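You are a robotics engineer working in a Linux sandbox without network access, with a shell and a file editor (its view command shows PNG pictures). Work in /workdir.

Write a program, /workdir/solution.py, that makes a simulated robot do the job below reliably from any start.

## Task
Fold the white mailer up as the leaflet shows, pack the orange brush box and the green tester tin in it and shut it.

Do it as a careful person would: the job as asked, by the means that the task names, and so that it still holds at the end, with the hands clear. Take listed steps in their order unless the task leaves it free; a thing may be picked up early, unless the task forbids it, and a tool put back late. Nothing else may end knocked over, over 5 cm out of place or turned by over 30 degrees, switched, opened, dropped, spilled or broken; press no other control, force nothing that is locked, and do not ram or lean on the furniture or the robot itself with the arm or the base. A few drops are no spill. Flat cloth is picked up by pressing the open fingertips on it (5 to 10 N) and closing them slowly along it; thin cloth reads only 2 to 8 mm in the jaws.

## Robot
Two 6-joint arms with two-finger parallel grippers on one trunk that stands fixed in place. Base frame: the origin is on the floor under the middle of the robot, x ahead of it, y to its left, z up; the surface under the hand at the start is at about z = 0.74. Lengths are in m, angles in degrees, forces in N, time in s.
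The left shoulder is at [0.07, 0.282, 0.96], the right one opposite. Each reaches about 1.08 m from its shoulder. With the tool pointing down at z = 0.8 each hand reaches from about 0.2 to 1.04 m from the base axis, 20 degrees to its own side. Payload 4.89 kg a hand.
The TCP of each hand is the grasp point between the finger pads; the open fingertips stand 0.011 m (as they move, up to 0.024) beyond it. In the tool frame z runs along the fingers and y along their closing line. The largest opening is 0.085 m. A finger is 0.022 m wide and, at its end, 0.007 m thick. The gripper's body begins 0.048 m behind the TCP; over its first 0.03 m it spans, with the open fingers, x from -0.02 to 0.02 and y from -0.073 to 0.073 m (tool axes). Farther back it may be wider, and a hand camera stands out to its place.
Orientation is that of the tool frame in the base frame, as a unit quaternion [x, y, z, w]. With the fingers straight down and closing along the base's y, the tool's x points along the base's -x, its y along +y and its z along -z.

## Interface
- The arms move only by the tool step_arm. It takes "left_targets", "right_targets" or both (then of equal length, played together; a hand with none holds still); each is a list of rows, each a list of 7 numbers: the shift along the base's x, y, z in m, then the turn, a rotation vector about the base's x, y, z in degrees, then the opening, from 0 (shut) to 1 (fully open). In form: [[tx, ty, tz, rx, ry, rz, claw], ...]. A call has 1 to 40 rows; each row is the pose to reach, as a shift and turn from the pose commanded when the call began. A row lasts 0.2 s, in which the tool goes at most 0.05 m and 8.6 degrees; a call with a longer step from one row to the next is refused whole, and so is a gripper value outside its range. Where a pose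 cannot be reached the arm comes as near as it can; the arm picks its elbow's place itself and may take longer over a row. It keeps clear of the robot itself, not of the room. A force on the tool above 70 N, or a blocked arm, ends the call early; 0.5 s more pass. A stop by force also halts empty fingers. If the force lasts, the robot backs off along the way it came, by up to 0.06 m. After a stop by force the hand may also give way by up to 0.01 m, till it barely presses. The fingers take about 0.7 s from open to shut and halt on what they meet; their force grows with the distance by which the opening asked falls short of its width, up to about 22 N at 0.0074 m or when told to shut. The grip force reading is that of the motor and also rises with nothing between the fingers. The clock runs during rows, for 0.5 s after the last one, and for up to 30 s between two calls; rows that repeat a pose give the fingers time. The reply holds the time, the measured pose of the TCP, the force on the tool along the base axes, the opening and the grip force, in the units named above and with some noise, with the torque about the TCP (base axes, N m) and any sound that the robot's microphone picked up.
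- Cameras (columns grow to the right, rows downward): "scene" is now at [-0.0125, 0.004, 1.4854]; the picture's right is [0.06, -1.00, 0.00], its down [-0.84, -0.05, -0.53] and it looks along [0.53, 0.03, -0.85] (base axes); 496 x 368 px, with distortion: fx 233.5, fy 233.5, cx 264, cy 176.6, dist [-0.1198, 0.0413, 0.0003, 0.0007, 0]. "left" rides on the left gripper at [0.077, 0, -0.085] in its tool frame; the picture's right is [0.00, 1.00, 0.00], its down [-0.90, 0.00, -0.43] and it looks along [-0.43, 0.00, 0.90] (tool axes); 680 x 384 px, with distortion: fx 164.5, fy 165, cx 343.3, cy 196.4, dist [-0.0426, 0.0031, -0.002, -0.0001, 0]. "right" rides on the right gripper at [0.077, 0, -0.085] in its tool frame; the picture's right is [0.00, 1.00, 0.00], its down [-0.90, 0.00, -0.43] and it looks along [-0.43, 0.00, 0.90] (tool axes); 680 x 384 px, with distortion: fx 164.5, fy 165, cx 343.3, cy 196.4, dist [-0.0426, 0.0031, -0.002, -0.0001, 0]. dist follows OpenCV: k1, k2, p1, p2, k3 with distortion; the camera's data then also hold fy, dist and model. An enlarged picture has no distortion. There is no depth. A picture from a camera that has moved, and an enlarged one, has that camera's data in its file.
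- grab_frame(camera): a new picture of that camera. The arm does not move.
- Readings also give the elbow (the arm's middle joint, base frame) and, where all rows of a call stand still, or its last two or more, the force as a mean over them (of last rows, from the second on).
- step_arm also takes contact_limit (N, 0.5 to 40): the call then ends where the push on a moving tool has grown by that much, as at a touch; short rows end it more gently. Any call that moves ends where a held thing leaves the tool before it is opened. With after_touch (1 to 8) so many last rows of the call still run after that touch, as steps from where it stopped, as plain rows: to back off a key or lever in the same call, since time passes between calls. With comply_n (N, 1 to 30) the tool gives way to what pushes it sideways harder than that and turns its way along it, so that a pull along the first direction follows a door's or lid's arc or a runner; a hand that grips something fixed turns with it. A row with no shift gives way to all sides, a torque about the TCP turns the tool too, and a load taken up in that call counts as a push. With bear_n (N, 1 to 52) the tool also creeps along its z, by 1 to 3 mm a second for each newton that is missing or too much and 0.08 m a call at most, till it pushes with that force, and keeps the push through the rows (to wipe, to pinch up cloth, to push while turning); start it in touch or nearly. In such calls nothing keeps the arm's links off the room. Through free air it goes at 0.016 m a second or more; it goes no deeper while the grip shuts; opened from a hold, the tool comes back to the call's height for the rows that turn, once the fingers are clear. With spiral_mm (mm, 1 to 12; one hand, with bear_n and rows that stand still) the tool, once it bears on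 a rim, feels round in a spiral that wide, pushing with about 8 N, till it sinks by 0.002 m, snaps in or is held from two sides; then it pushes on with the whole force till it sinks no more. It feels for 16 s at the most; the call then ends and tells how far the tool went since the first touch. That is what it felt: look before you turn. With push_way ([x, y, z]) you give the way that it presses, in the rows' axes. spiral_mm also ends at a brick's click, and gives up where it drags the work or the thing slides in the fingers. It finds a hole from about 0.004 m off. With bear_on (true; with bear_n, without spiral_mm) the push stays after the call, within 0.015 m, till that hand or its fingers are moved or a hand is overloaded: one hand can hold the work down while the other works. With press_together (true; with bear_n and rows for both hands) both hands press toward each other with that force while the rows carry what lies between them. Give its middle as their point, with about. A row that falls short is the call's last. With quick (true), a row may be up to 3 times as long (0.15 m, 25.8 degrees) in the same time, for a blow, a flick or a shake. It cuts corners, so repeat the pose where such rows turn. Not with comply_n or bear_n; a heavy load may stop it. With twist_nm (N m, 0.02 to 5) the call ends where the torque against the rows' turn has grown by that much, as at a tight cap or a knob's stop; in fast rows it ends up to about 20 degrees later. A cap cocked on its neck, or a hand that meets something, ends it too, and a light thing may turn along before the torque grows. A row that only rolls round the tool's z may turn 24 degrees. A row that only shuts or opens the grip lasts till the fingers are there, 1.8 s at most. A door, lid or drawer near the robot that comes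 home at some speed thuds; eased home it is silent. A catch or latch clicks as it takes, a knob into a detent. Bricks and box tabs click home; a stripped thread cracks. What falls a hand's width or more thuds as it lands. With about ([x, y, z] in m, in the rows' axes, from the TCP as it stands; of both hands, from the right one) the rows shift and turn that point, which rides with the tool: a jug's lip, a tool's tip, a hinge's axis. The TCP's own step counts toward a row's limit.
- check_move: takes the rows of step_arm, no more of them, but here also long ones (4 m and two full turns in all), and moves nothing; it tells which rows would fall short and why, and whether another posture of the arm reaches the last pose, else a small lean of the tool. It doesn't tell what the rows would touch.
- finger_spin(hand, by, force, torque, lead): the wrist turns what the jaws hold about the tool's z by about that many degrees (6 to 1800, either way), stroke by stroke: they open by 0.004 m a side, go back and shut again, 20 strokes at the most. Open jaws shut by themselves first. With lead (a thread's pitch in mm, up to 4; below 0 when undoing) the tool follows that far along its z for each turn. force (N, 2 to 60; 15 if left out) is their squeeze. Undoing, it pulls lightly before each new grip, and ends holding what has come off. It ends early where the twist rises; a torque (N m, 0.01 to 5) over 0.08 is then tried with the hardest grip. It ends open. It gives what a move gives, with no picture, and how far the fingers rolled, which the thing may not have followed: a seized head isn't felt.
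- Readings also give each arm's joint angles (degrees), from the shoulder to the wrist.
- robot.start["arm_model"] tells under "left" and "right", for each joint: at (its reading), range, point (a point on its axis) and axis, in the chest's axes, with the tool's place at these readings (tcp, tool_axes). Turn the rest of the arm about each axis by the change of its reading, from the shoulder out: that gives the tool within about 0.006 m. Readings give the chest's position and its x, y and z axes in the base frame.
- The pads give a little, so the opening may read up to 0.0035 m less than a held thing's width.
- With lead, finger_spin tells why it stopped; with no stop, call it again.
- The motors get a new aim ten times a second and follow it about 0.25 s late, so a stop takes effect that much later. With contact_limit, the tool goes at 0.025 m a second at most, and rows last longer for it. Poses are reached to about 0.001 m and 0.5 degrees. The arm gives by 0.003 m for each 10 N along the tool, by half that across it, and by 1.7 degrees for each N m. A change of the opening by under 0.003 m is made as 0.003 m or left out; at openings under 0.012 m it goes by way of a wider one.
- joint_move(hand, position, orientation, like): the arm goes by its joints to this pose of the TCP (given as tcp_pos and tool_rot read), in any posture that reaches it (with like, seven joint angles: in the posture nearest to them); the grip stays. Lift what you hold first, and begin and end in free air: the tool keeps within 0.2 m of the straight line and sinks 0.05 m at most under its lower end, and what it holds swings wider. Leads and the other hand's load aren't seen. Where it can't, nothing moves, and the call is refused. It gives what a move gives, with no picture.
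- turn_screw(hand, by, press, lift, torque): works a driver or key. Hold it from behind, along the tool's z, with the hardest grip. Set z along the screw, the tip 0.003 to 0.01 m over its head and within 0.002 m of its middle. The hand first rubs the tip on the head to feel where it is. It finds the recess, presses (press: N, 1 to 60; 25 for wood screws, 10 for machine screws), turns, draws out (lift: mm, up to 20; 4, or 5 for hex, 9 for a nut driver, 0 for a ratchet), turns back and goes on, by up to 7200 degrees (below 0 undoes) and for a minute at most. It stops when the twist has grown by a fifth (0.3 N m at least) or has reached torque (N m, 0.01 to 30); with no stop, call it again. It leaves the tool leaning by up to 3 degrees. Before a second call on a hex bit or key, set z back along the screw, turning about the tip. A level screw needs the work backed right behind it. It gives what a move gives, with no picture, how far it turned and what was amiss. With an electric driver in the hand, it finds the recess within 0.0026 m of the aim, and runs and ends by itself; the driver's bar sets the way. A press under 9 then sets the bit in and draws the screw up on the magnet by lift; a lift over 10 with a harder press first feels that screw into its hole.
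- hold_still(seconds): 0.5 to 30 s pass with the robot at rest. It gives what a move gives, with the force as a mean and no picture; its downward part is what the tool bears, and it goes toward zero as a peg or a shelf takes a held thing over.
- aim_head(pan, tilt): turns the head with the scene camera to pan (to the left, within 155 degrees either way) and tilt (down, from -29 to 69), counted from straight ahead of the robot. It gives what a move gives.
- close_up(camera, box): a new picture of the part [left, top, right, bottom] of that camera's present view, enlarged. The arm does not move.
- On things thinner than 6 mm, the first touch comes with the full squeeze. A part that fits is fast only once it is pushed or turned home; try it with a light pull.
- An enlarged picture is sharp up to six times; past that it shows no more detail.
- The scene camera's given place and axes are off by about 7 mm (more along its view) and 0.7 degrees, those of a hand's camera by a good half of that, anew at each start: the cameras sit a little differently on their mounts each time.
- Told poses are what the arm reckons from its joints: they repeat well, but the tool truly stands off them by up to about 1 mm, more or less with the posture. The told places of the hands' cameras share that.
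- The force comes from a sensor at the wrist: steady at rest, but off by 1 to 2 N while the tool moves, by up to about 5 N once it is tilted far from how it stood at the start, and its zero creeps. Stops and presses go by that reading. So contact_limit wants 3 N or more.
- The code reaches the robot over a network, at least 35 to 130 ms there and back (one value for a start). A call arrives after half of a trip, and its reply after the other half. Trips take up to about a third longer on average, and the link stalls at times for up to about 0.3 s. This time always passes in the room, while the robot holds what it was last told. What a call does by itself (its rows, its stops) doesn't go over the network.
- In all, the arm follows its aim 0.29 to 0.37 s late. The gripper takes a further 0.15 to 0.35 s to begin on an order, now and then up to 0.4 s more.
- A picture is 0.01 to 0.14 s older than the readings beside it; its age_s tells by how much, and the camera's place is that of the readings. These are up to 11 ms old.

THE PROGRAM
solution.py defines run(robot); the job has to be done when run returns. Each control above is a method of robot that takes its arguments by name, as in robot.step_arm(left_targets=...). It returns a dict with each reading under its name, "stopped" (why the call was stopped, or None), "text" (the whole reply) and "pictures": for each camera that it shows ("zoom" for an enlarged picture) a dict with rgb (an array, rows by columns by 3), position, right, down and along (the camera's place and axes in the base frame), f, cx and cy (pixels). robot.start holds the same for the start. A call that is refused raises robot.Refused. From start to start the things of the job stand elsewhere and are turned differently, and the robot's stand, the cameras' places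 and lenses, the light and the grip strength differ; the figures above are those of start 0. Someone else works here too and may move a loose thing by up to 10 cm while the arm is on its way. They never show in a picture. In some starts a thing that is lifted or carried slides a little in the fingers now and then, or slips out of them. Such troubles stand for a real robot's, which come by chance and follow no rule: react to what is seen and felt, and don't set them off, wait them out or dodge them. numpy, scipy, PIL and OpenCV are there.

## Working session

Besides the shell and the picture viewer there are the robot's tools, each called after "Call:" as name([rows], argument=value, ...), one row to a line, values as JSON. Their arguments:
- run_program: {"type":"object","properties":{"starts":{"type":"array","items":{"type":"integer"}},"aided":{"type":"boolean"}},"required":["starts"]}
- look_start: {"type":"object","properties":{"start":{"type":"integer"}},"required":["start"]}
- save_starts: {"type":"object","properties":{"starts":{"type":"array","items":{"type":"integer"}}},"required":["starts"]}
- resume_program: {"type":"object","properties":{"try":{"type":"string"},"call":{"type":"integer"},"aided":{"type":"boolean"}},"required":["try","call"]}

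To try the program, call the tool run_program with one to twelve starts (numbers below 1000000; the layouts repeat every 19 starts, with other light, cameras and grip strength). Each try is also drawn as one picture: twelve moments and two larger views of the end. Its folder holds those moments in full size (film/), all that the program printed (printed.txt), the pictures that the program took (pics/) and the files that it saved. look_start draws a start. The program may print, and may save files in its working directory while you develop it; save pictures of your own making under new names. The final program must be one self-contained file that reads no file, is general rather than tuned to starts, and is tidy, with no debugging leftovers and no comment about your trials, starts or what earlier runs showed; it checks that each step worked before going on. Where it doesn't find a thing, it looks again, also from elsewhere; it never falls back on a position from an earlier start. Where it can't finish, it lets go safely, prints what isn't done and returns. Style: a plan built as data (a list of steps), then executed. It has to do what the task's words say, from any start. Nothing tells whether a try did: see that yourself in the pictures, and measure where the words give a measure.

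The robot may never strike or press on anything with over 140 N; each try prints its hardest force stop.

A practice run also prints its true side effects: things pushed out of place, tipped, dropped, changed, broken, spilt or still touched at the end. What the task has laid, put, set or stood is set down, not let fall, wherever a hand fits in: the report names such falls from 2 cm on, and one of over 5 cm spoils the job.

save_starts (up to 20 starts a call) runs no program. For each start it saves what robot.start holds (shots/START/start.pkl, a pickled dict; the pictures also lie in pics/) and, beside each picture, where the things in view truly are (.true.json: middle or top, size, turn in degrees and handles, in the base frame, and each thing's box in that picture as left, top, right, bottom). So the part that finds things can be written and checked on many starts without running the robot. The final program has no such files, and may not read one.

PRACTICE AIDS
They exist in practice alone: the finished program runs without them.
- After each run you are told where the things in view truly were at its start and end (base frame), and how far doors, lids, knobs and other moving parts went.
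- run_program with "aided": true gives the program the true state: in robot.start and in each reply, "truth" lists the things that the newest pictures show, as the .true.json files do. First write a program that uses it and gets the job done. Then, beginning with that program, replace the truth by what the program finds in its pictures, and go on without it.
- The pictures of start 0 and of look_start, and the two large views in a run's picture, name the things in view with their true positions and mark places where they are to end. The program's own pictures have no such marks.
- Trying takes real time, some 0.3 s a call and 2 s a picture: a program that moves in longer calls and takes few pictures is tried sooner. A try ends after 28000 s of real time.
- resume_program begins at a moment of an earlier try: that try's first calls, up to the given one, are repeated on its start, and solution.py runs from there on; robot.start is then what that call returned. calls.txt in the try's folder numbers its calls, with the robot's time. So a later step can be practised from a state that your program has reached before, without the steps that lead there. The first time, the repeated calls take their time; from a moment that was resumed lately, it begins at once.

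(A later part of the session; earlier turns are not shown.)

```bash
cd /workdir/dev; cat st2.py st3.py st4.py st5.py; cat /workdir/src/x_collect.py /workdir/src/t4.py /workdir/src/t3.py /workdir/src/t5.py
```

```text
def touch(R,w,C,n,finger=0,gap=0.8):
    """pose whose fingertip (finger -1/+1 along tool y, 0 both) rests on the face through C with outward normal n"""
    n=unit(n); ks=(-1,1) if finger==0 else (finger,)
    pts=np.array([[x,k*(w/2+y),-s] for k in ks for x,y,s in ((9,0,0),(-9,0,0),(9,7,0),(-9,7,0),(11,0,2),(-11,0,2),(11,7,2),(-11,7,2),(7.5,12.5,7),(-7.5,12.5,7))])@R.T
    ref=R[:,1]*finger*w/2
    return Pose(np.array(C,float)-ref+n*(gap-(pts@n).min()+ref@n),R,w)
def ear_pose(th,f,z=11):
    t=math.radians(th); e=np.array([math.cos(t),-f*math.sin(t),0]); n=np.array([math.sin(t),f*math.cos(t),0])
    r=np.interp(th,[30,80],[38,34])
    return touch(tool(40,-np.interp(th,[60,147],[0,20]) if f>0 else 0,-90),0,np.array([83.4,f*54.3,z+(f>0)*np.interp(th,[60,147],[0,1.5])])+r*e,n)
def ears(g,h):
    k=SIDE[h]
    for f in (-1,1):
        P=lambda th:mir(ear_pose(th,f),k)
        out=P(-25).by([k*35,0,0])
        if f<0: clear(g,h,100); g.go(**{h:[out.by([0,0,100]),out.by([0,0,10])]})
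        g.go(**{h:[out.by([0,0,5]),P(-25)]},step=20)
        g.go(**{h:[P(a) for a in [*range(0,136,15),150]]},step=6)
        g.r.hold_still(seconds=6); g.snap((k*60,0,30),130,'over')
        g.go(**{h:[P(a) for a in range(135,59,-15)]+[P(60).by([k*45,0,5])]},step=10)
    g.snap((k*60,0,30),130,'rest')
def move_box(g,h,x,y,yaw):
    P=g.at(h); g.go(**{h:P.by([0,0,2])}); old=(g.o.copy(),g.B.copy())
    g.frame(x,y,yaw); g.go(**{h:[P.by([0,0,2]),P]},step=10,turn=3)
def raise_pose(a,w=0):
    t=math.radians(a); e=np.array([math.cos(t),0,math.sin(t)]); n=np.array([e[2],0,-e[0]])
    return touch(tool(50,-np.interp(a,[30,90],[0,10]),-90),w,np.array([85.8,-3,0.8])+92*e,n,INNER)
INNER=-1 if tool(0,0,-90)[0,1]>0 else 1
def roll_pose(ph):
    d=np.interp(ph,[90,150],[33,44])
    t=math.radians(ph); e=np.array([-math.sin(t),0,math.cos(t)]); n=np.array([e[2],0,-e[0]])
    C=np.array([85.8,-3,54.8])+4.8*np.array([-math.sin(t/2),0,math.cos(t/2)])+d*e
    tau=np.interp(ph,[0,30,90,125],[50,50,30,0]); R=tool(tau,-10,-90)
    A=touch(R,0,C,n,INNER).p
    w=(87.0-A[0])/math.cos(math.radians(tau)) if ph>=90 else 45
    return touch(R,w,C,n,INNER)
def side_wall(g,h,pivot):
    k=SIDE[h]; o=OTHER[h]; M=lambda P:mir(P,k); W=tool(50,0,-90)
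    g.go(**{h:[g.at(h).by([0,0,30]),M(Pose([225,-3,40],W))]})
    P=g.at(o); g.go(**{o:P.turned([0,1,0],-k*math.degrees(36/(197+pivot)),[-k*pivot,0,0])},step=4,turn=2)
    g.go(**{h:[M(Pose([215,-3,8.5],W)),M(Pose([176,-3,8.5],W))]},step=10)
    g.go(**{o:P},step=4,turn=2); g.snap((k*90,0,30),150,'under')
    g.go(**{h:[M(raise_pose(a)) for a in (15,30,45,60)]+[M(raise_pose(75,45)),M(raise_pose(90,45))]},step=6); g.snap((k*60,0,50),130,'up')
    for A in ((15,30,45,60,75,90),(105,120,135),(150,160),(170,)):
        g.go(**{h:[M(roll_pose(a)) for a in A]},step=3,turn=3); g.state('',h[0]); g.snap((k*60,0,40),110,'%d'%A[-1])
    Q=g.at(h); Q=Pose([k*83.4,Q.p[1],Q.p[2]],M(roll_pose(180)).R,0)
    r=g.go(**{h:[Q.by(w=8)]*3+[Q]*4}); g.state('pinch',h[0]); g.snap((k*60,0,40),110,'pinch')
    g.go(**{h:[Q.by(w=35)]*4}); g.snap((k*60,0,40),110,'open'); leave(g,h,[0,0,80]); g.go(**{h:g.at(h).by([k*70,0,0])}); g.snap((k*60,0,40),110,'free')
def lid_grip(h,a=90,w=0):
    return mir(Pose([55,53.5,130],tool(45,0,0),w).turned([1,0,0],a-90,[0,53.5,0.8]),SIDE[h])
def grip_lid(g,h,a=83):
    P=lid_grip(h,a,44); k=SIDE[h]
    g.go(**{h:[Pose([k*170,-40,150],P.R,44),P.back(110),P]},step=15)
    g.go(**{h:[P.by(w=0)]*5}); g.go(**{h:lid_grip(h,90)},step=4); g.state('lid',h[0])
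def roll_over(g,h,first=0):
    k=SIDE[h]; M=lambda P:mir(P,k)
    for A in ((15,30,45,60,75,90),(100,110,120,135,150,160))[first:]:
        g.go(**{h:[M(roll_pose(a)) for a in A]},step=3,turn=3); g.state('',h[0]); g.snap((k*60,0,40),110,'%d'%A[-1])
    Q=M(roll_pose(180)); Q=Pose([k*83.4,Q.p[1],Q.p[2]],Q.R,0)
    r=g.go(**{h:[M(roll_pose(170)),Q.by(w=8)]+[Q]*5},step=2); g.state('pinch',h[0]); g.snap((k*60,0,40),110,'pinch')
    g.go(**{h:Q.by([0,0,3])},step=1); g.state('up',h[0]); g.snap((k*60,0,40),110,'up')
    g.go(**{h:Q.by([0,0,-3])},step=1); g.state('down',h[0]); g.snap((k*60,0,40),110,'down')
    g.go(**{h:[Q]*2+[Q.by(w=35)]*4}); g.snap((k*60,0,40),110,'open'); leave(g,h,[0,0,90]); g.go(**{h:g.at(h).by([k*70,0,0])}); g.snap((k*60,0,40),110,'free')
def drop_lid(g,h):
    k=SIDE[h]; P=g.at(h).by(w=44)
    g.go(**{h:[P]*3}); T=P.back(90)
    for _ in range(3):
        if not g.go(**{h:T},step=15)['stopped']: break
    g.go(**{h:Pose([k*190,-20,160],P.R,44)})
def wedge_side(g,h,pivot):
    k=SIDE[h]; o=OTHER[h]; M=lambda P:mir(P,k); W=tool(50,0,-90)
    g.go(**{h:[M(Pose([225,-3,120],W)),M(Pose([225,-3,40],W))]})
    P=g.at(o); g.go(**{o:P.turned([0,1,0],-k*math.degrees(36/(197+pivot)),[-k*pivot,0,0])},step=4,turn=2); g.snap((k*90,0,30),150,'tilted')
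    g.go(**{h:[M(Pose([215,-3,8.5],W)),M(Pose([176,-3,8.5],W))]},step=10)
    g.go(**{o:P},step=4,turn=2); g.snap((k*90,0,30),150,'under')
def raise_side(g,h):
    k=SIDE[h]; o=OTHER[h]; M=lambda P:mir(P,k)
    g.go(**{o:lid_grip(o,78)},step=4,turn=2)
    g.go(**{h:[M(raise_pose(a)) for a in (15,30,45,60)]+[M(raise_pose(75,45)),M(raise_pose(90,45))]},step=6); g.state(); g.snap((k*60,0,50),130,'up')
    g.go(**{o:lid_grip(o,90)},step=4,turn=2); g.state(); g.snap((k*60,0,50),130,'up')
    for A in ((15,30,45,60,75,90),(100,110,120,135,150,160)):
        g.go(**{h:[M(roll_pose(a)) for a in A]},step=3,turn=3); g.state('',h[0]); g.snap((k*60,0,40),110,'%d'%A[-1])
    Q=M(roll_pose(180)); Q=Pose([k*83.4,Q.p[1],Q.p[2]],Q.R,0)
    r=g.go(**{h:[M(roll_pose(170)),Q.by(w=8)]+[Q]*5},step=2); g.state('pinch',h[0]); g.snap((k*60,0,40),110,'pinch')
    g.go(**{h:[Q]*2+[Q.by(w=35)]*4}); leave(g,h,[0,0,90]); g.go(**{h:g.at(h).by([k*70,0,0])}); g.snap((k*60,0,40),110,'free')
def seat(g,h,forces=(5,10,15,20,30)):
    k=SIDE[h]; P=mir(Pose([83,-5,58.5],tool(0,-12,-90),0),k)
    g.go(**{h:[P.by([k*60,-30,60]),P.by([0,0,20]),P.by([0,0,2])]},step=20)
    for F in forces:
        g.go(**{h:[g.at(h)]*8},bear_n=F,push_way=[0,0,-1]); g.state('press %d'%F,h[0]); g.snap((k*60,0,40),110,'')
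    leave(g,h,[0,0,30]); g.go(**{h:P.by([k*120,-40,70])}); g.snap((k*60,0,40),110,'free')
def pick(g,h,name,cams,w,tv,z):
    t=g.truth[name]; c=g.B.T@(np.array(t['centre'])*1000-g.o); a=t['yaw']-math.degrees(math.atan2(g.B[1,0],g.B[0,0])) if 'brush' in name else 0
    a=(a+90)%180-90
    R=rot([0,0,1],a)@tool(0,tv,cams); P=Pose([c[0],c[1],z],R,w)
    clear(g,h,130); g.go(**{h:[Pose([SIDE[h]*240,-40,130],g.at(h).R,w),P.by([0,0,130-z]),P.by([0,0,30])]}); g.go(**{h:P},step=8)
    return P
def pack(g):
    h='right'; P=pick(g,h,'orange brush box',0,60,0,6)
    g.go(**{h:[P.by(w=28)]*5}); g.state('grip','r'); g.cmd[h]=(*g.cmd[h][:2],28)
    z=g.meas(h).p[2]; print('z',z,g.at(h).p)
    P=g.at(h); Q=Pose([0,-11,P.p[2]+1.6],tool(0,0,0),28)
    g.go(**{h:[P.by([0,0,90]),Q.by([230,-40,90]),Q.by([0,-40,90]),Q.by([0,0,70]),Q.by([0,0,14])]},step=20); g.snap((0,0,30),130,'above')
    g.go(**{h:Q.by([0,0,-2])},step=2,contact_limit=3); g.state('set','r'); g.snap((0,0,30),130,'set')
    P=g.at(h).by([0,0,0.5],w=40); g.go(**{h:[P]*4}); g.state('open','r')
    g.go(**{h:[P.by([0,0,60]),P.by([0,-30,90])]},step=10); g.snap((0,0,30),130,'left')
    R=tool(0,-20,-90); P=Pose([0,28,9],R,50)
    g.go(**{h:[Pose([0,-40,100],R,50),P.by([0,-10,60]),P]},step=15); g.snap((0,0,30),130,'behind')
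    g.go(**{h:P.by([0,-27,0])},step=3); g.state('push','r'); g.snap((0,0,30),130,'pushed')
    g.go(**{h:[P.by([0,-20,0]),P.by([0,-40,100]),P.by([220,-60,130])]})
    h='left'; P=pick(g,h,'green tester tin',-90,80,-15,8)
    g.go(**{h:[P.by(w=48)]*5}); g.state('grip','l')
    P=g.at(h); Q=Pose([0,21,P.p[2]+1.6],P.R,48)
    g.go(**{h:[P.by([0,0,90]),Q.by([-230,-50,90]),Q.by([0,-50,90]),Q.by([0,0,60]),Q.by([0,0,8])]},step=20); g.snap((0,0,30),130,'above')
    g.go(**{h:Q.by([0,0,-2])},step=2,contact_limit=3); g.state('set','l')
    P=g.at(h).by([0,0,0.5],w=66); g.go(**{h:[P]*4})
    g.go(**{h:[P.by([0,-5,50]),P.by([0,-40,100]),P.by([-220,-60,130])]},step=20); g.snap((0,0,30),130,'packed')
def wing_pose(th):
    t=math.radians(th); e=np.array([math.cos(t),-math.sin(t),0]); n=np.array([math.sin(t),math.cos(t),0])
    return touch(rot([0,0,1],np.interp(th,[0,60,150,175],[12,0,-35,-45]))@tool(np.interp(th,[120,175],[50,57]),0,-90),0,np.array([77.5,54,90])+30*e,n)
def flap_pose(b,u=25):
    t=math.radians(b); e=np.array([0,-math.sin(t),math.cos(t)]); n=np.array([0,e[2],-e[1]])
    return touch(tool(40,np.interp(b,[0,60],[15,0]),-90),0,np.array([u,53.5,158.5])+34*e,n)
def lid_grip2(h,a=90,w=0):
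    return mir(Pose([55,53.5,112],tool(45,0,0),w).turned([1,0,0],a-90,[0,53.5,0.8]),SIDE[h])
def fold_flap(g,h,top=105):
    k=SIDE[h]; M=lambda P:mir(P,k); P=M(flap_pose(-25))
    g.go(**{h:[Pose([k*200,-20,230],P.R),P.by([k*60,0,45]),P]},step=20)
    g.go(**{h:[M(flap_pose(b)) for b in [*range(0,top,15),top]]},step=5); g.state('flap')
    g.r.hold_still(seconds=6); g.snap((0,30,120),150,'over')
    g.go(**{h:[M(flap_pose(b)) for b in range(90,29,-15)]+[M(flap_pose(30)).by([k*130,0,20])]},step=10); g.snap((0,30,120),150,'rest')
def fold_wing(g,h,top=155):
    k=SIDE[h]; M=lambda P:mir(P,k); P=M(wing_pose(-25))
    g.go(**{h:[Pose([k*200,0,150],P.R),P.by([k*70,0,30]),P]},step=20)
    g.go(**{h:[M(wing_pose(b)) for b in [*range(0,top,15),top]]},step=5); g.state('wing')
    g.r.hold_still(seconds=6); g.snap((k*40,30,100),150,'over')
    g.go(**{h:[M(wing_pose(b)) for b in range(135,59,-15)]+[M(wing_pose(60)).by([k*100,0,40])]},step=10); g.snap((0,30,120),150,'rest')
def knee(psi,b,r):
    a=math.radians(psi); c=math.radians(psi+b)
    return np.array([0,53.5-104.5*math.sin(a)-r*math.sin(c),54+104.5*math.cos(a)+r*math.cos(c)]),np.array([0,math.cos(c),math.sin(c)])
def shut_pose(psi,b,r=24,w=70,tv=0):
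    C,n=knee(psi,b,r); R=tool(0,tv,0)
    return Pose(C+n*0.8+np.array([0,w/2*math.cos(math.radians(tv)),-w/2*math.sin(math.radians(tv))]),R,w)
def backstop(h): return mir(touch(rot([0,0,1],16)@tool(60,0,-90),0,[10,53.5,32],[0,1,0]),SIDE[h])
def shut_pose(psi,b,r=24,w=70,tv=0):
    C,n=knee(psi,b,r)
    return touch(tool(0,tv,0),w,C,n,1)
def shut(g):
    S=backstop('left'); h='right'
    g.go(left=[Pose([-200,60,150],S.R),S.by([-120,35,40]),S.by([0,15,0]),S.by([0,1,0])],step=20)
    P=shut_pose(0,50); g.go(right=[Pose([130,-60,230],P.R,70),P.by([0,0,50]),P],step=20)
    for A in (((0,65),(8,72),(15,75)),((22,78),(30,82)),((38,88),(45,94)),((50,99),(55,104)),((59,107),(62,108)),((67,107),),((72,104),)):
        g.go(right=[shut_pose(*a) for a in A],step=4); g.state(str(A[-1])); g.snap((0,0,70),130,'')
    P=g.at(h).by([0,-7.5,0],w=85)
    g.go(right=[P]*3); g.state('open'); g.snap((0,0,60),130,'')
    P=Pose([0,P.p[1],55.5],P.R,85); g.go(right=P,step=2); g.state('down'); g.snap((0,0,60),130,'')
    g.r.hold_still(seconds=6); leave(g,h,[0,0,40]); g.snap((0,0,60),130,'let go')
def hold_front(g,h):
    k=SIDE[h]; G=mir(Pose([25,-53.5,25],tool(15,0,0),24),k)
    g.go(**{h:[G.by([k*150,-30,80]),G.by([0,-10,70]),G.by([0,0,40]),G]},step=20); g.go(**{h:[G.by(w=0)]*5})
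def free_front(g,h):
    g.go(**{h:[g.at(h).by(w=24)]*3}); leave(g,h,[0,0,45]); g.go(**{h:[g.at(h).by([0,-25,20]),g.at(h).by([SIDE[h]*170,-30,70])]})
import pickle
def run(robot):
    g=Arms(robot,740); D={}
    def keep(k,r):
        D[k]=(dict(next(iter(r['pictures'].values()))),r.get('truth'),{a:b for a,b in r.items() if a not in('pictures','truth')}); return r
    for h in HANDS: g.rest(h)
    g.take(robot.aim_head(pan=0,tilt=56))
    r=keep('scene',robot.grab_frame(camera='scene')); T={t['name']:t for t in r['truth']}
    cam=r['pictures']['scene']; m=T['white mailer']; F=Frame(m['centre'][0]*1000,m['centre'][1]*1000,m['yaw'],740)
    def zoom(c,size):
        q=np.array(c)/1000-cam['position']; z=q@cam['along']; u=cam['cx']+cam['f']*(q@cam['right'])/z; v=cam['cy']+cam['f']*(q@cam['down'])/z
        hw=size/1000/z*cam['f']
        return robot.close_up(camera='scene',box=[int(max(0,u-hw)),int(max(0,v-hw*.74)),int(min(496,u+hw)),int(min(368,v+hw*.74))])
    c=F.to_base([0,60,0])
    keep('wide',zoom([470,-40,740],520)); keep('zoom',zoom(c,290)); keep('tight',zoom(F.to_base([0,0,0]),150))
    for h in HANDS:
        for i,(az,z) in enumerate(((0,200),(-70,110),(0,110),(70,110))):
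            P=g.frame.pose_from_base(Pose(c+[0,0,z],tool(camera=180+az),85))
            if i==0: g.come(h,P,P)
            else: g.travel(h,P,P)
            keep((h,i),robot.grab_frame(camera=h))
        g.rest(h)
    keep('zoom2',zoom(c,290))
    pickle.dump(D,open('data.pkl','wb'))
from t_common import *
import sys
ims=[]; sel=eval(sys.argv[1])
for s,S,T in shots():
    if s not in sel: continue
    v=View(S['pictures']['scene']); F0=Frame(470,-40,-90,740); w=whiteness(v,F0.origin); F=find_mailer(v,w,F0,{},340,180)
    m=T['white mailer']; e=F.place-[m['centre'][0]*1000,m['centre'][1]*1000,m['yaw']]
    if np.abs(e).max()>35: print(s,'BLANK',e)
    th={t:find_thing(v,t,np.array([520,-40,740.]),480) for t in (TIN,BRUSH)}
    M=Table(v,F,th); im=M.top.draw(v,v.rgb)[0].astype(np.uint8)
    for mask,col in ((M.to_things<0,(255,0,0)),(M.to_edge>0,(0,255,255))):
        cv2.drawContours(im,cv2.findContours(mask.astype(np.uint8),cv2.RETR_LIST,cv2.CHAIN_APPROX_NONE)[0],-1,col,1)
    im=np.ascontiguousarray(im[::-1,::-1][30:250]); cv2.putText(im,str(s),(3,14),0,.5,(255,255,0),1); ims.append(im)
tile(ims,6)
from t_common import *
def test(tag,v,T,around,reach):
    o=[];bad=False
    for th in (TIN,BRUSH):
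        t=T[th.name]; c=np.array(t['centre'])*1000
        if not v.shows(v.project(c),15): o.append('-'); continue
        top=TopView(around+th.height*Z,reach+80,2); sc,yw=th.match(v,top); d=np.linalg.norm((top.points-c)[...,:2],axis=-1)
        F=find_thing(v,th,around,reach)
        e=None if F is None else (np.linalg.norm(F.origin[:2]-c[:2]),wrap(F.yaw-t['yaw'],180) if th is BRUSH else 0,fit_thing(v,th.tint(v,F.origin),th,F)[1])
        bad|=e is None or e[0]>42 or abs(e[1])>3
        o.append('%.2f/%.2f %s'%(sc[d<25].max(),sc[d>60].max(),'NONE' if F is None else '%.1f %.1f %.2f'%e))
    if bad or isinstance(tag,tuple): print(tag,' | '.join(o))
for s,S,T in shots(): test(s,View(S['pictures']['scene']),T,np.array([520,-40,740.]),480)
cal=pickle.load(open('cal.pkl','rb'))
for s,D in data().items():
    T={t['name']:t for k in D for t in D[k][1]}
    for k,c in (('wide','scene'),('zoom','scene'),(('left',2),'left')): test((s,k),View(D[k][0],cal[s][2][c]),T,np.array([520,-40,740.]),480)
from t_common import *
ims=[]
for s,S,T in shots():
    if s not in (8,17,18,30): continue
    v=View(S['pictures']['scene']); t=T[BRUSH.name]; c=np.array(t['centre'])*1000; c[2]=740
    top=TopView(c+16*Z,100,2); sc,yw=BRUSH.match(v,top); i=np.unravel_index(sc.argmax(),sc.shape); print(s,t['yaw'],yw[i],sc.max(),top.points[i]-c)
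    F=Frame(*top.points[i][:2],yw[i],740); ti=BRUSH.tint(v,c); G,seen=fit_thing(v,ti,BRUSH,F); print(G.place,seen)
    p0=v.project(c).astype(int)-25; im=np.dstack([cv2.resize(ti[p0[1]:p0[1]+50,p0[0]:p0[0]+50],None,fx=7,fy=7)*255]*3).clip(0,255).astype(np.uint8)
    e=BRUSH.edges(G,v.eye); f,n,d=trace_edges(v,ti,e,8)
    for P,col in ((v.project(e.points),(255,0,0)),(f,(0,200,0))):
        for p in P: cv2.circle(im,tuple(((p-p0+.5)*7).astype(int).tolist()),2,col,-1)
    ims.append(im)
tile(ims,4)
```

```bash
cd /workdir; ls runs | tail -70 | tr '\n' ' '; cat dev/q.py; for r in runs/0{19,20,21,22,24,25,26,27,28,29,30,31,32,33,34,35,36,37,38,39,40,41,42}*; do echo "== $r $(head -c 200 $r/calls.txt | head -1)"; awk '/^def run/{p=1} p' $r/solution.py | head -30 | cut -c1-330; done
```

```text
002_start0 003_start1 004_start1 005_start1 006_start1 007_start1 008_start1 009_start1 010_start1 011_start1 012_start1 013_start1 014_start1 015_start1 016_start1 017_start1 018_start1 019_start1 020_start1 021_start1 022_start1 023_start1 024_start1 025_start1 026_start1 027_start1 028_start1 029_start1 030_start1 031_start1 032_start1 033_start1 034_start1 035_start1 036_start1 037_start1 038_start1 039_start1 040_start1 041_start1 042_start1 043_start1 044_start1 044_start14 044_start16 044_start3 044_start5 044_start9 exec(open('arm.py').read().split("if __name__")[0])
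for t in (50,55,60,65):
  for o,yaw in (((350,20,740),-90),((450,20,740),-100),((600,-20,740),-50)):
    show('left',mir(Pose([45,225,12],lean(0,t,180)),-1),o,yaw,tag='%d'%t)
== runs/019_start1 1 6.7 s step_arm
def run(robot):
    g=Rig(robot); g.true_frame()
    front_wall(g); back_wall(g)
== runs/020_start1 1 6.7 s step_arm
def run(robot):
    g=Rig(robot); g.true_frame()
    back_wall(g)
== runs/021_start1 1 6.7 s step_arm
def run(robot):
    s=robot.start
    print(s['right_joint angles'],s['right_elbow'],s['right_tcp_pos'],s['right_tool_rot'])
    robot.aim_head(pan=-35,tilt=50); robot.grab_frame(camera='scene'); robot.grab_frame(camera='right'); robot.grab_frame(camera='left')
== runs/022_start1 1 6.7 s step_arm
def run(robot):
    g=Rig(robot); g.true_frame()
    for h in ('right','left'):
        o=OTHER[h]
        grip_front(g,o,86); ears(g,h)
        ungrip(g,o); g.go(**{o:g.at(o).by([SIDE[o]*150,0,30])}); g.snap((0,0,30),160,'free'); g.true_frame()
== runs/024_start1 1 6.7 s step_arm
def run(robot):
    g=Rig(robot); g.true_frame()
    g.go(right=g.at('right').by([0,-100,0]))
    grip_front(g,'left',86); move_box(g,'left',470,0,-90); g.snap((0,0,30),160,'moved'); g.true_frame(False); ears(g,'right')
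    away(g,'left'); g.snap((0,0,30),160,'free'); g.true_frame()
    grip_front(g,'right',87); ears(g,'left'); g.true_frame(); side_wall(g,'left',197)
== runs/025_start1 1 6.7 s step_arm
def run(robot):
    g=Rig(robot); g.frame(469.3,0,-90); h='left'; k=-1
    g.cmd[h]=(*g.cmd[h][:2],0); g.cmd['right']=(*g.cmd['right'][:2],0)
    Q=g.local((g.cmd[h][0],g.cmd[h][1],0))
    for d in (3,6,10):
        g.go(left=Q.by([0,0,-d]),step=1); g.state(); g.snap((k*60,0,40),110,'down')
    g.go(left=Q.by([0,0,-10]).turned([1,0,0],-10),turn=2); g.state(); g.snap((k*60,0,40),110,'tilt')
    g.go(left=[g.at(h).by(w=35)]*4); g.snap((k*60,0,40),110,'open')
== runs/026_start1 1 6.7 s step_arm
def run(robot):
    g=Rig(robot); g.frame(469.3,0,-90); h='left'; k=-1
    g.cmd['right']=(*g.cmd['right'][:2],0)
    R=tool(40,30,-90)
    def at(a):
        t=math.radians(a); return mir(touch(R,0,[72,53.5+40*math.cos(t),0.8+40*math.sin(t)],[0,math.sin(t),-math.cos(t)]),k)
    g.go(left=[g.at(h).by([0,0,20]),at(60).by([-70,0,0]),at(60)],step=15)
    for A,d in ((88,0),(93,0),(93,10),(96,5)):
        g.go(left=at(A),step=4)
        if d: robot.hold_still(seconds=d)
        g.state('','l'); g.snap((k*30,30,40),150,'push %d'%A)
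        g.go(left=at(65),step=4); g.snap((k*30,30,40),150,'rest')
== runs/027_start1 1 6.7 s step_arm
def run(robot):
    g=Rig(robot); g.frame(469.3,0,-90); h='left'; k=-1
    g.cmd['right']=(*g.cmd['right'][:2],0)
    g.go(left=g.at(h).by([-110,0,0])); side_wall(g,'left',197)
== runs/028_start1 1 6.7 s step_arm
def run(robot):
    g=Rig(robot); g.frame(469.3,0,-90); h='left'; k=-1; M=lambda P:mir(P,k)
    g.cmd['right']=(*g.cmd['right'][:2],0)
    g.go(left=[M(raise_pose(a,45)) for a in (75,60)]+[M(raise_pose(45,20))],step=8)
    ungrip(g,'right'); grip_lid(g,'right',81); g.snap((0,0,60),170,'lid')
    g.go(left=[M(raise_pose(a,45)) for a in (60,75,90)],step=6); roll_over(g,h)
== runs/029_start1 1 6.7 s step_arm
def run(robot):
    g=Rig(robot); g.frame(469.3,0,-90)
    for h in ('left','right'): g.cmd[h]=(*g.cmd[h][:2],0)
    g.snap((-70,28,5),35); 
    g.go(right=[g.at('right').by(w=44)]*4); g.go(right=g.at('right').back(110))
    R=lean(0,20,180)
    P=Pose([50,10,70],R,85); g.go(right=[Pose([150,-20,200],R,85),P.by([0,0,100]),P])
    cam=g.grab('right')['pictures']['right']
    for c in ((-70,28,3),(-70,-28,3)):
        u,v=g.project(cam,c); robot.close_up(camera='right',box=[int(u-30),int(v-18),int(u+30),int(v+18)])
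    print({n:t for n,t in g.truth.items() if 'left inner' in n or 'left wall top' in n})
== runs/030_start1 1 6.7 s step_arm
def run(robot):
    g=Rig(robot); g.frame(468.5,-1.5,-90); h='left'; k=-1; M=lambda P:mir(P,k)
    g.cmd['right']=(*g.cmd['right'][:2],0)
    roll_over(g,h,1)
== runs/031_start1 1 6.7 s step_arm
def run(robot):
    g=Rig(robot); g.frame(468.3,-1.8,-90)
    g.cmd['right']=(*g.cmd['right'][:2],0)
    drop_lid(g,'right'); g.snap((0,0,60),200,'dropped')
    grip_lid(g,'left',86)
    side_wall2(g,'right',86)
== runs/032_start1 1 6.7 s step_arm
def run(robot):
    g=Rig(robot); g.frame(468.3,-1.8,-90); h='right'; k=1; M=lambda P:mir(P,k)
    g.cmd['left']=(*g.cmd['left'][:2],0); g.cmd['right']=(*g.cmd['right'][:2],0)
    for P in [M(raise_pose(a)) for a in (15,30,45,60)]+[M(raise_pose(75,45)),M(raise_pose(90,45))]:
        g.go(**{h:P},step=6); g.state(); g.snap((k*130,0,60),110,'up')
== runs/033_start1 1 6.7 s step_arm
def run(robot):
    g=Rig(robot); g.frame(468.3,-1.8,-90); h='right'; k=1; M=lambda P:mir(P,k)
    g.cmd['left']=(*g.cmd['left'][:2],0); g.cmd['right']=(*g.cmd['right'][:2],0)
    raise_side(g,'right')
    drop_lid(g,'left'); g.snap((0,0,60),200,'dropped')
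== runs/034_start1 1 6.7 s step_arm
def run(robot):
    g=Rig(robot); g.frame(467,-3,-90)
    pack(g)
== runs/035_start1 1 6.7 s step_arm
def run(robot):
    g=Rig(robot); g.frame(467,-3,-90)
    seat(g,'right'); seat(g,'left')
== runs/036_start1 1 6.7 s step_arm
def run(robot):
    g=Rig(robot); g.frame(467,-2,-90)
    pack(g)
== runs/037_start1 1 6.7 s step_arm
def run(robot):
    g=Rig(robot); g.frame(468,-2,-90); h='left'
    g.cmd[h]=(*g.cmd[h][:2],80); P=g.at(h); print(P.p); g.snap(P.p,90,'before'); g.grab('left')
    r=g.go(**{h:[P.by(w=48)]*5}); g.state('grip','l'); print(r['left_grasp_force']); g.snap(P.p,90,'grip')
    P=g.at(h)
    r=g.go(**{h:[P.by([0,0,90])]},step=20); print(r['stopped'],r['left_grasp_force']); g.state('lift','l'); g.snap(P.p,120,'lift'); g.grab('left')
== runs/038_start1 1 6.7 s step_arm
def run(robot):
    g=Rig(robot); g.frame(468,-2,-90); h='left'
    g.cmd[h]=(*g.cmd[h][:2],48); P=g.at(h); Q=Pose([0,21,9.6],P.R,48)
    assert not g.go(**{h:[Q.by([-230,-50,90]),Q.by([0,-50,90]),Q.by([0,0,60]),Q.by([0,0,8])]},step=20)['stopped']; g.snap((0,0,30),130,'above')
    g.go(**{h:Q.by([0,0,-2])},step=2,contact_limit=3); g.state('set','l')
    P=g.at(h).by([0,0,0.5],w=66); g.go(**{h:[P]*4})
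    g.go(**{h:[P.by([0,-5,50]),P.by([0,-40,100]),P.by([-200,-60,130])]},step=20); g.snap((0,0,30),130,'packed')
    P=lid_grip2(h,89,44)
    g.go(**{h:[P.back(110),P]},step=15); g.go(**{h:[P.by(w=0)]*5}); g.state('lid','l')
    fold_flap(g,'right'); fold_wing(g,'right')
    drop_lid(g,'left'); g.snap((0,30,100),150,'free')
    G=Pose([25,-53.5,25],tool(15,0,0),24); g.go(right=[G.by([150,-30,70]),G.by([0,-10,70]),G.by([0,0,40]),G],step=20); g.go(right=[G.by(w=0)]*5); fold_wing(g,'left'); g.go(right=[G]*3); leave(g,'right',[0,0,45]); g.go(right=g.at('right').by([60,-60,60])); g.snap((0,30,100),150,'free')
== runs/039_start1 1 6.7 s step_arm
def run(robot):
    g=Rig(robot); g.frame(468,-2,-90); h='left'
    P=pick(g,h,'green tester tin',-90,80,-15,7); g.go(**{h:[P.by(w=46)]*5}); P=g.at(h); g.go(**{h:P.by([0,0,90])}); Q=Pose([0,21,8.6],P.R,46)
    assert not g.go(**{h:[Q.by([-230,-50,90]),Q.by([0,-50,90]),Q.by([0,0,60]),Q.by([0,0,8])]},step=20)['stopped']; g.snap((0,0,30),130,'above')
    g.go(**{h:Q.by([0,0,-2])},step=2,contact_limit=3); g.state('set','l')
    P=g.at(h).by([0,0,0.5],w=66); g.go(**{h:[P]*4})
    g.go(**{h:[P.by([0,-5,50]),P.by([0,-40,100]),P.by([-200,-60,130])]},step=20); g.snap((0,0,30),130,'packed')
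    P=lid_grip2(h,89,44)
    g.go(**{h:[P.back(110),P]},step=15); g.go(**{h:[P.by(w=0)]*5}); g.state('lid','l')
    fold_flap(g,'right'); fold_wing(g,'right')
    drop_lid(g,'left'); g.snap((0,30,100),150,'free')
    G=Pose([25,-53.5,25],tool(15,0,0),24); g.go(right=[G.by([150,-30,70]),G.by([0,-10,70]),G.by([0,0,40]),G],step=20); g.go(right=[G.by(w=0)]*5); fold_wing(g,'left'); g.go(right=[G]*3); leave(g,'right',[0,0,45]); g.go(right=g.at('right').by([60,-60,60])); g.snap((0,30,100),150,'free')
== runs/040_start1 1 6.7 s step_arm
def run(robot):
    g=Rig(robot); g.frame(468,-2,-90)
    shut(g)
== runs/041_start1 1 6.7 s step_arm
def run(robot):
    g=Rig(robot); g.frame(468,-2,-90)
    hold_front(g,'right'); fold_wing(g,'left',172); free_front(g,'right')
    hold_front(g,'left'); fold_wing(g,'right',172); free_front(g,'left')
    shut(g)
== runs/042_start1 1 6.7 s step_arm
def run(robot):
    g=Rig(robot); g.frame(468,-2,-90); h='right'
    P=Pose([0,-30,55],tool(0,0,-90),60)
    g.go(left=[g.at('left').by([0,20,0]),g.at('left').by([-120,30,60])])
    g.go(right=[P.by([0,0,45]),P.by([0,0,12])])
    for z in (58,56,55,54,53,52):
        g.go(right=P.by([0,0,z-55]),step=1); g.state(z,'r'); g.snap((0,0,60),130,'')
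    g.go(right=P.by([0,0,0]),step=1)
    robot.hold_still(seconds=6); leave(g,h,[0,0,40]); g.go(right=P.by([200,0,100])); g.snap((0,0,60),130,'let go'); robot.hold_still(seconds=20); g.snap((0,0,60),130,'later')
```

```bash
cd /workdir; cat dev/coll.py dev/arm.py dev/hand.py dev/mont.py dev/calls.sh dev/model.py; cd src; (time python3 t4.py "range(30)") 2>&1 | tail
```

```text
exec(open('/workdir/dev/lib1.py').read()); exec(open('/workdir/dev/model.py').read())
def boxpts(x,y,s,d=2.0):
    g=[np.linspace(a,b,max(2,int(abs(b-a)/d)+1)) for a,b in (x,y,s)]
    return np.stack(np.meshgrid(*g),-1).reshape(-1,3)
def bar(a,b,r,x):
    t=np.linspace(0,1,25)[:,None]; c=np.array(a)*(1-t)+np.array(b)*t; an=np.linspace(0,6.28,12)
    c=(c[:,None]+r*np.stack([np.cos(an),np.sin(an)],-1)).reshape(-1,2)
    return np.vstack([np.c_[np.full(len(c),xx),c] for xx in np.linspace(-x,x,9)])
def hand(w):
    y=w/2; sb=reach(w)+79; H={}
    for k,n in ((1,'+'),(-1,'-')):
        m=np.array([1,k,1])
        H['tip'+n]=np.vstack([boxpts((-11,11),(y,y+7),(2,8),1),boxpts((-9,9),(y,y+7),(0,2),1)])*m
        H['pad'+n]=np.vstack([boxpts((-11,11),(y,y+7),(8,38)),boxpts((-7.5,7.5),(y+7,y+12.5),(7,38))])*m
        dr=(56+6*w/85,90+10*w/85)
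        H['link'+n]=np.vstack([bar((y+7.5,45),(y+25,50),5.5,13.5),bar((y+7.5,45),(12.7,sb),6,18),bar((y+25,50),dr,6,11)])*m
    an=np.linspace(0,6.28,60)
    H['body']=np.vstack([boxpts((-13,13),(-18,18),(sb-28,sb-15),3),boxpts((-13,13),(-42,42),(sb-5,sb+25),3)]+[np.c_[r*np.cos(an),r*np.sin(an),0*an+s] for s in np.arange(sb+25,sb+190,4) for r in (20,38)])
    H['block']=boxpts((-55,-32),(-16,16),(sb+6,sb+43),3); H['cam']=np.vstack([boxpts((64,96),(-14,14),(sb+6,sb+43),3),boxpts((38,64),(-5,5),(sb+28,sb+48),3)])
    return {n:p*[1,1,-1] for n,p in H.items()}
def polyd(P,poly):
    poly=np.array(poly,float); a=poly; b=np.roll(poly,-1,0); e=b-a
    t=np.clip(((P[:,None]-a)*e).sum(-1)/np.maximum((e*e).sum(-1),1e-9),0,1); d=np.linalg.norm(P[:,None]-a-t[...,None]*e,axis=-1).min(1)
    c=((a[:,1]>P[:,None,1])!=(b[:,1]>P[:,None,1]))&(P[:,None,0]<e[:,0]*(P[:,None,1]-a[:,1])/np.where(e[:,1]==0,1e-9,e[:,1])+a[:,0])
    return np.where(c.sum(1)%2==1,0,d)
def near(P,A,lim=3,skip=()):
    T=fold(A); out=[]
    for n,pts in hand(P.w).items():
        X=P.p+pts@P.R.T
        if X[:,2].min()<lim: out.append('%s/table %.0f'%(n,X[:,2].min()))
        for pn,(R,t) in T.items():
            if pn in skip: continue
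            L=(X-t)@R-[0,0,0.8]; m=np.abs(L[:,2])<lim+1
            if not m.any(): continue
            d=(np.hypot(polyd(L[m,:2],PANELS[pn][3]),L[m,2])-0.8).min()
            if d<lim: out.append('%s/%s %.1f'%(n,pn,d))
    return ' '.join(out)
def two(P,Q):
    from scipy.spatial import cKDTree
    a=np.vstack([P.p+x@P.R.T for x in hand(P.w).values()]); b=np.vstack([Q.p+x@Q.R.T for x in hand(Q.w).values()])
    return round(float(cKDTree(a).query(b[::5])[0].min()))
import pickle,numpy as np,math
from scipy.spatial.transform import Rotation as Rot
exec(open('/workdir/dev/lib1.py').read())
S=pickle.load(open('/workdir/shots/1/start.pkl','rb'))
IDX=[0,1,3,4,5,6]
class Arm:
    def __init__(s,h):
        m=S['arm_model'][h]; s.h=h
        s.q0=np.array(m['at'])[IDX]; s.pt=np.array(m['point'])[IDX]*1000+[0,0,960]; s.ax=np.array(m['axis'])[IDX]
        s.tcp=np.array(m['tcp'])*1000+[0,0,960]; s.R=Rot.from_matrix(np.array(m['tool_axes']).T).as_matrix(); s.q=s.q0.copy(); s.rng=np.array(m['range'])[IDX]
    def fk(s,q):
        R=np.eye(3); t=np.zeros(3); pts=[];axs=[]
        for i in range(6):
            p=R@s.pt[i]+t; a=R@unit(s.ax[i]); pts.append(p); axs.append(a)
            Q=rot(a,q[i]-s.q0[i]); R=Q@R; t=Q@(t-p)+p
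        return R@s.tcp+t,R@s.R,np.array(pts),np.array(axs)
    def ik(s,p,R):
        p0,R0,_,_=s.fk(s.q); rv=Rot.from_matrix(R@R0.T).as_rotvec(); n=int(max(np.linalg.norm(rv)/0.15,np.linalg.norm(p-p0)/50))+1
        for j in range(1,n+1):
            pt=p0+(p-p0)*j/n; Rt=Rot.from_rotvec(rv*j/n).as_matrix()@R0
            for it in range(12):
                pc,Rc,pts,axs=s.fk(s.q)
                e=np.r_[(pt-pc)/300,Rot.from_matrix(Rt@Rc.T).as_rotvec()]
                if np.abs(e).max()<1e-4: break
                J=np.vstack([np.cross(axs,pc-pts).T/300,axs.T])
                s.q=s.q+np.degrees(np.linalg.solve(J.T@J+1e-4*np.eye(6),J.T@e))
        return s.q
    def caps(s):
        p,R,pts,axs=s.fk(s.q); z=R[:,2]; wc=p-z*242; w1=pts[4]; d=unit(wc-w1)
        return {'w3':(wc-z*20,wc+z*90,42),'w2':(w1-d*20,wc,42),'w1':(pts[3]+unit(pts[3]-w1)*20,w1,42),'fore':(pts[2],pts[3],42),'upper':(pts[1],pts[2]+(pts[1]-pts[0]),58)}
def show(h,P,o=(425,33,740),yaw=-86,tag=''):
    A=Arm(h); B=rot([0,0,1],yaw); R=B@P.R; p=np.array(o)+B@P.p-R[:,2]*reach(P.w)
    q=A.ik(p,R); c=A.caps()
    low=min(((min(a[2],b[2])-r-740,k,(a if a[2]<b[2] else b)[:2]) for k,(a,b,r) in c.items() if k!='w3'),key=lambda t:t[0])
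    allp=np.array([x for k in ('w3','w2','w1') for x in c[k][:2]])
    print(tag,h,'q',np.round(q),'low %.0f %s'%low[:2],np.round(low[2]),'x %.0f..%.0f'%(allp[:,0].min()-42,allp[:,0].max()+42), 'LIMIT' if ((q<A.rng[:,0])|(q>A.rng[:,1])).any() else '')
if __name__=='__main__':
    for az in (0,-10,-20,-30):
        for t in (50,58,65):
            show('right',Pose([130,235,12],lean(az,t)),tag='%d %d'%(az,t))
    show('right',Pose([150,172,8.5],tool(50,0,-90)))
    for az in (0,-15,-30):
      show('right',Pose([210,0,8.5],lean(az,50)),tag='side %d'%az)
      show('left',Pose([-210,0,8.5],lean(180-az,50)),tag='side %d'%az)
import pickle,glob
from rect import *
out=pickle.load(open(glob.glob('../runs/023*/**/hand.pkl',recursive=True)[0],'rb')); ims=[]
for i,(cam,p,R) in enumerate(out):
    s=2.2; a,b=np.meshgrid(np.arange(-110,110,1/s),np.arange(300,-20,-1/s))
    P=(p+a[...,None]*R[:,0 if i==0 else 1]-b[...,None]*R[:,2])/1000
    q=project(cam,P).astype(np.float32); im=cv2.remap(cam['rgb'],q[...,0],q[...,1],cv2.INTER_CUBIC)
    im=np.clip(255*(im/255.)**0.55,0,255).astype(np.uint8)
    for x in range(-100,101,20):
        cv2.line(im,(int((x+110)*s),0),(int((x+110)*s),im.shape[0]),(0,160,255) if x else (255,0,0),1); cv2.putText(im,str(x),(int((x+110)*s)+1,12),0,.35,(255,0,0),1)
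    for y in range(0,300,20):
        cv2.line(im,(0,int((300-y)*s)),(im.shape[1],int((300-y)*s)),(0,160,255),1); cv2.putText(im,str(y),(0,int((300-y)*s)-2),0,.35,(255,0,0),1)
    ims.append(im)
Image.fromarray(np.hstack(ims)).save('../pics/m.png')
import sys,glob,os
from PIL import Image,ImageDraw
run=sys.argv[1]
if run=='last': run=sorted(glob.glob('/workdir/runs/*'))[-1]
else: run=glob.glob('/workdir/runs/'+run+'*')[0]
fs=[f for f in sorted(glob.glob(run+'/pics/*.png')) if not os.path.basename(f).startswith('000')]
sel=sys.argv[2] if len(sys.argv)>2 else ':'
cols=int(sys.argv[3]) if len(sys.argv)>3 else 3
W=int(sys.argv[4]) if len(sys.argv)>4 else 496
if ':' in sel: fs=eval('fs[%s]'%sel)
else: fs=[fs[int(i)] for i in sel.split(',')]
ims=[Image.open(f).convert('RGB') for f in fs]
ims=[im.resize((W,int(im.height*W/im.width)),Image.LANCZOS) for im in ims]
rows=[ims[i:i+cols] for i in range(0,len(ims),cols)]
M=Image.new('RGB',(W*min(cols,len(ims)),sum(max(i.height for i in r) for r in rows))); y=0;k=0
for r in rows:
    for j,im in enumerate(r):
        ImageDraw.Draw(im).text((3,3),os.path.basename(fs[k])[:-4],fill=(255,255,0)); k+=1
        M.paste(im,(j*W,y))
    y+=max(i.height for i in r)
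M.save('/workdir/pics/m.png'); print(run,len(fs),M.size)
#!/bin/bash
d=$(ls -d /workdir/runs/$1* | tail -1); echo $d; grep -v step_arm $d/calls.txt | awk '{printf "%s(%s) ",$1,substr($4,1,1)}'; echo; tail -1 $d/calls.txt
def _sym(half): return half+[(-u,v) for u,v in reversed(half)]
def _panels():
    P={'floor':(None,None,None,[(85.8,-53.5),(85.8,53.5),(-85.8,53.5),(-85.8,-53.5)]),
       'front':('floor',(0,-53.5),(0,-1),_sym([(83.3,-53.5),(83.3,-106.7),(11,-106.7),(8,-99),(0,-95.7)])),
       'back':('floor',(0,53.5),(0,1),_sym([(83.3,53.5),(83.3,107.5)])),
       'lid':('back',(0,107.5),(0,1),_sym([(77.3,107.5),(77.3,212)])),
       'tuck':('lid',(0,212),(0,1),_sym([(72.7,212),(72.7,238),(70,248),(63,256),(52,260)]))}
    for s,k in (('L',-1),('R',1)):
        m=lambda pts,f=1:[(k*u,f*v) for u,v in pts]
        ear=[(83.4,55.3),(128,55.3),(132,59),(132,89.5),(107.5,103.6),(83.4,105.3)]
        P[s+'fear']=('front',(k*83.4,0),(k,0),m(ear,-1)); P[s+'bear']=('back',(k*83.4,0),(k,0),m(ear))
        P[s+'outer']=('floor',(k*85.8,0),(k,0),m([(85.8,-54),(139.8,-54),(139.8,54),(85.8,54)]))
        P[s+'top']=(s+'outer',(k*139.8,0),(k,0),m([(139.8,-51),(144.6,-51),(144.6,51),(139.8,51)]))
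        P[s+'inner']=(s+'top',(k*144.6,0),(k,0),m([(144.6,-51),(195.5,-48),(195.5,48),(144.6,51)]))
        P[s+'wing']=('lid',(k*77.5,0),(k,0),m([(77.5,109),(92,112),(105,121),(115,137),(122,165),(122,190),(77.5,205)]))
    return P
PANELS=_panels()
def fold(A):
    T={}
    for n,(par,h,d,_) in PANELS.items():
        if par is None: T[n]=(np.eye(3),np.zeros(3)); continue
        Q=rot([d[1],-d[0],0],A.get(n,0)); c=np.array([*h,0.8]); R,t=T[par]
        T[n]=(R@Q,R@(c-Q@c)+t)
    return T

real	1m34.081s
user	1m32.462s
sys	0m1.845s
```

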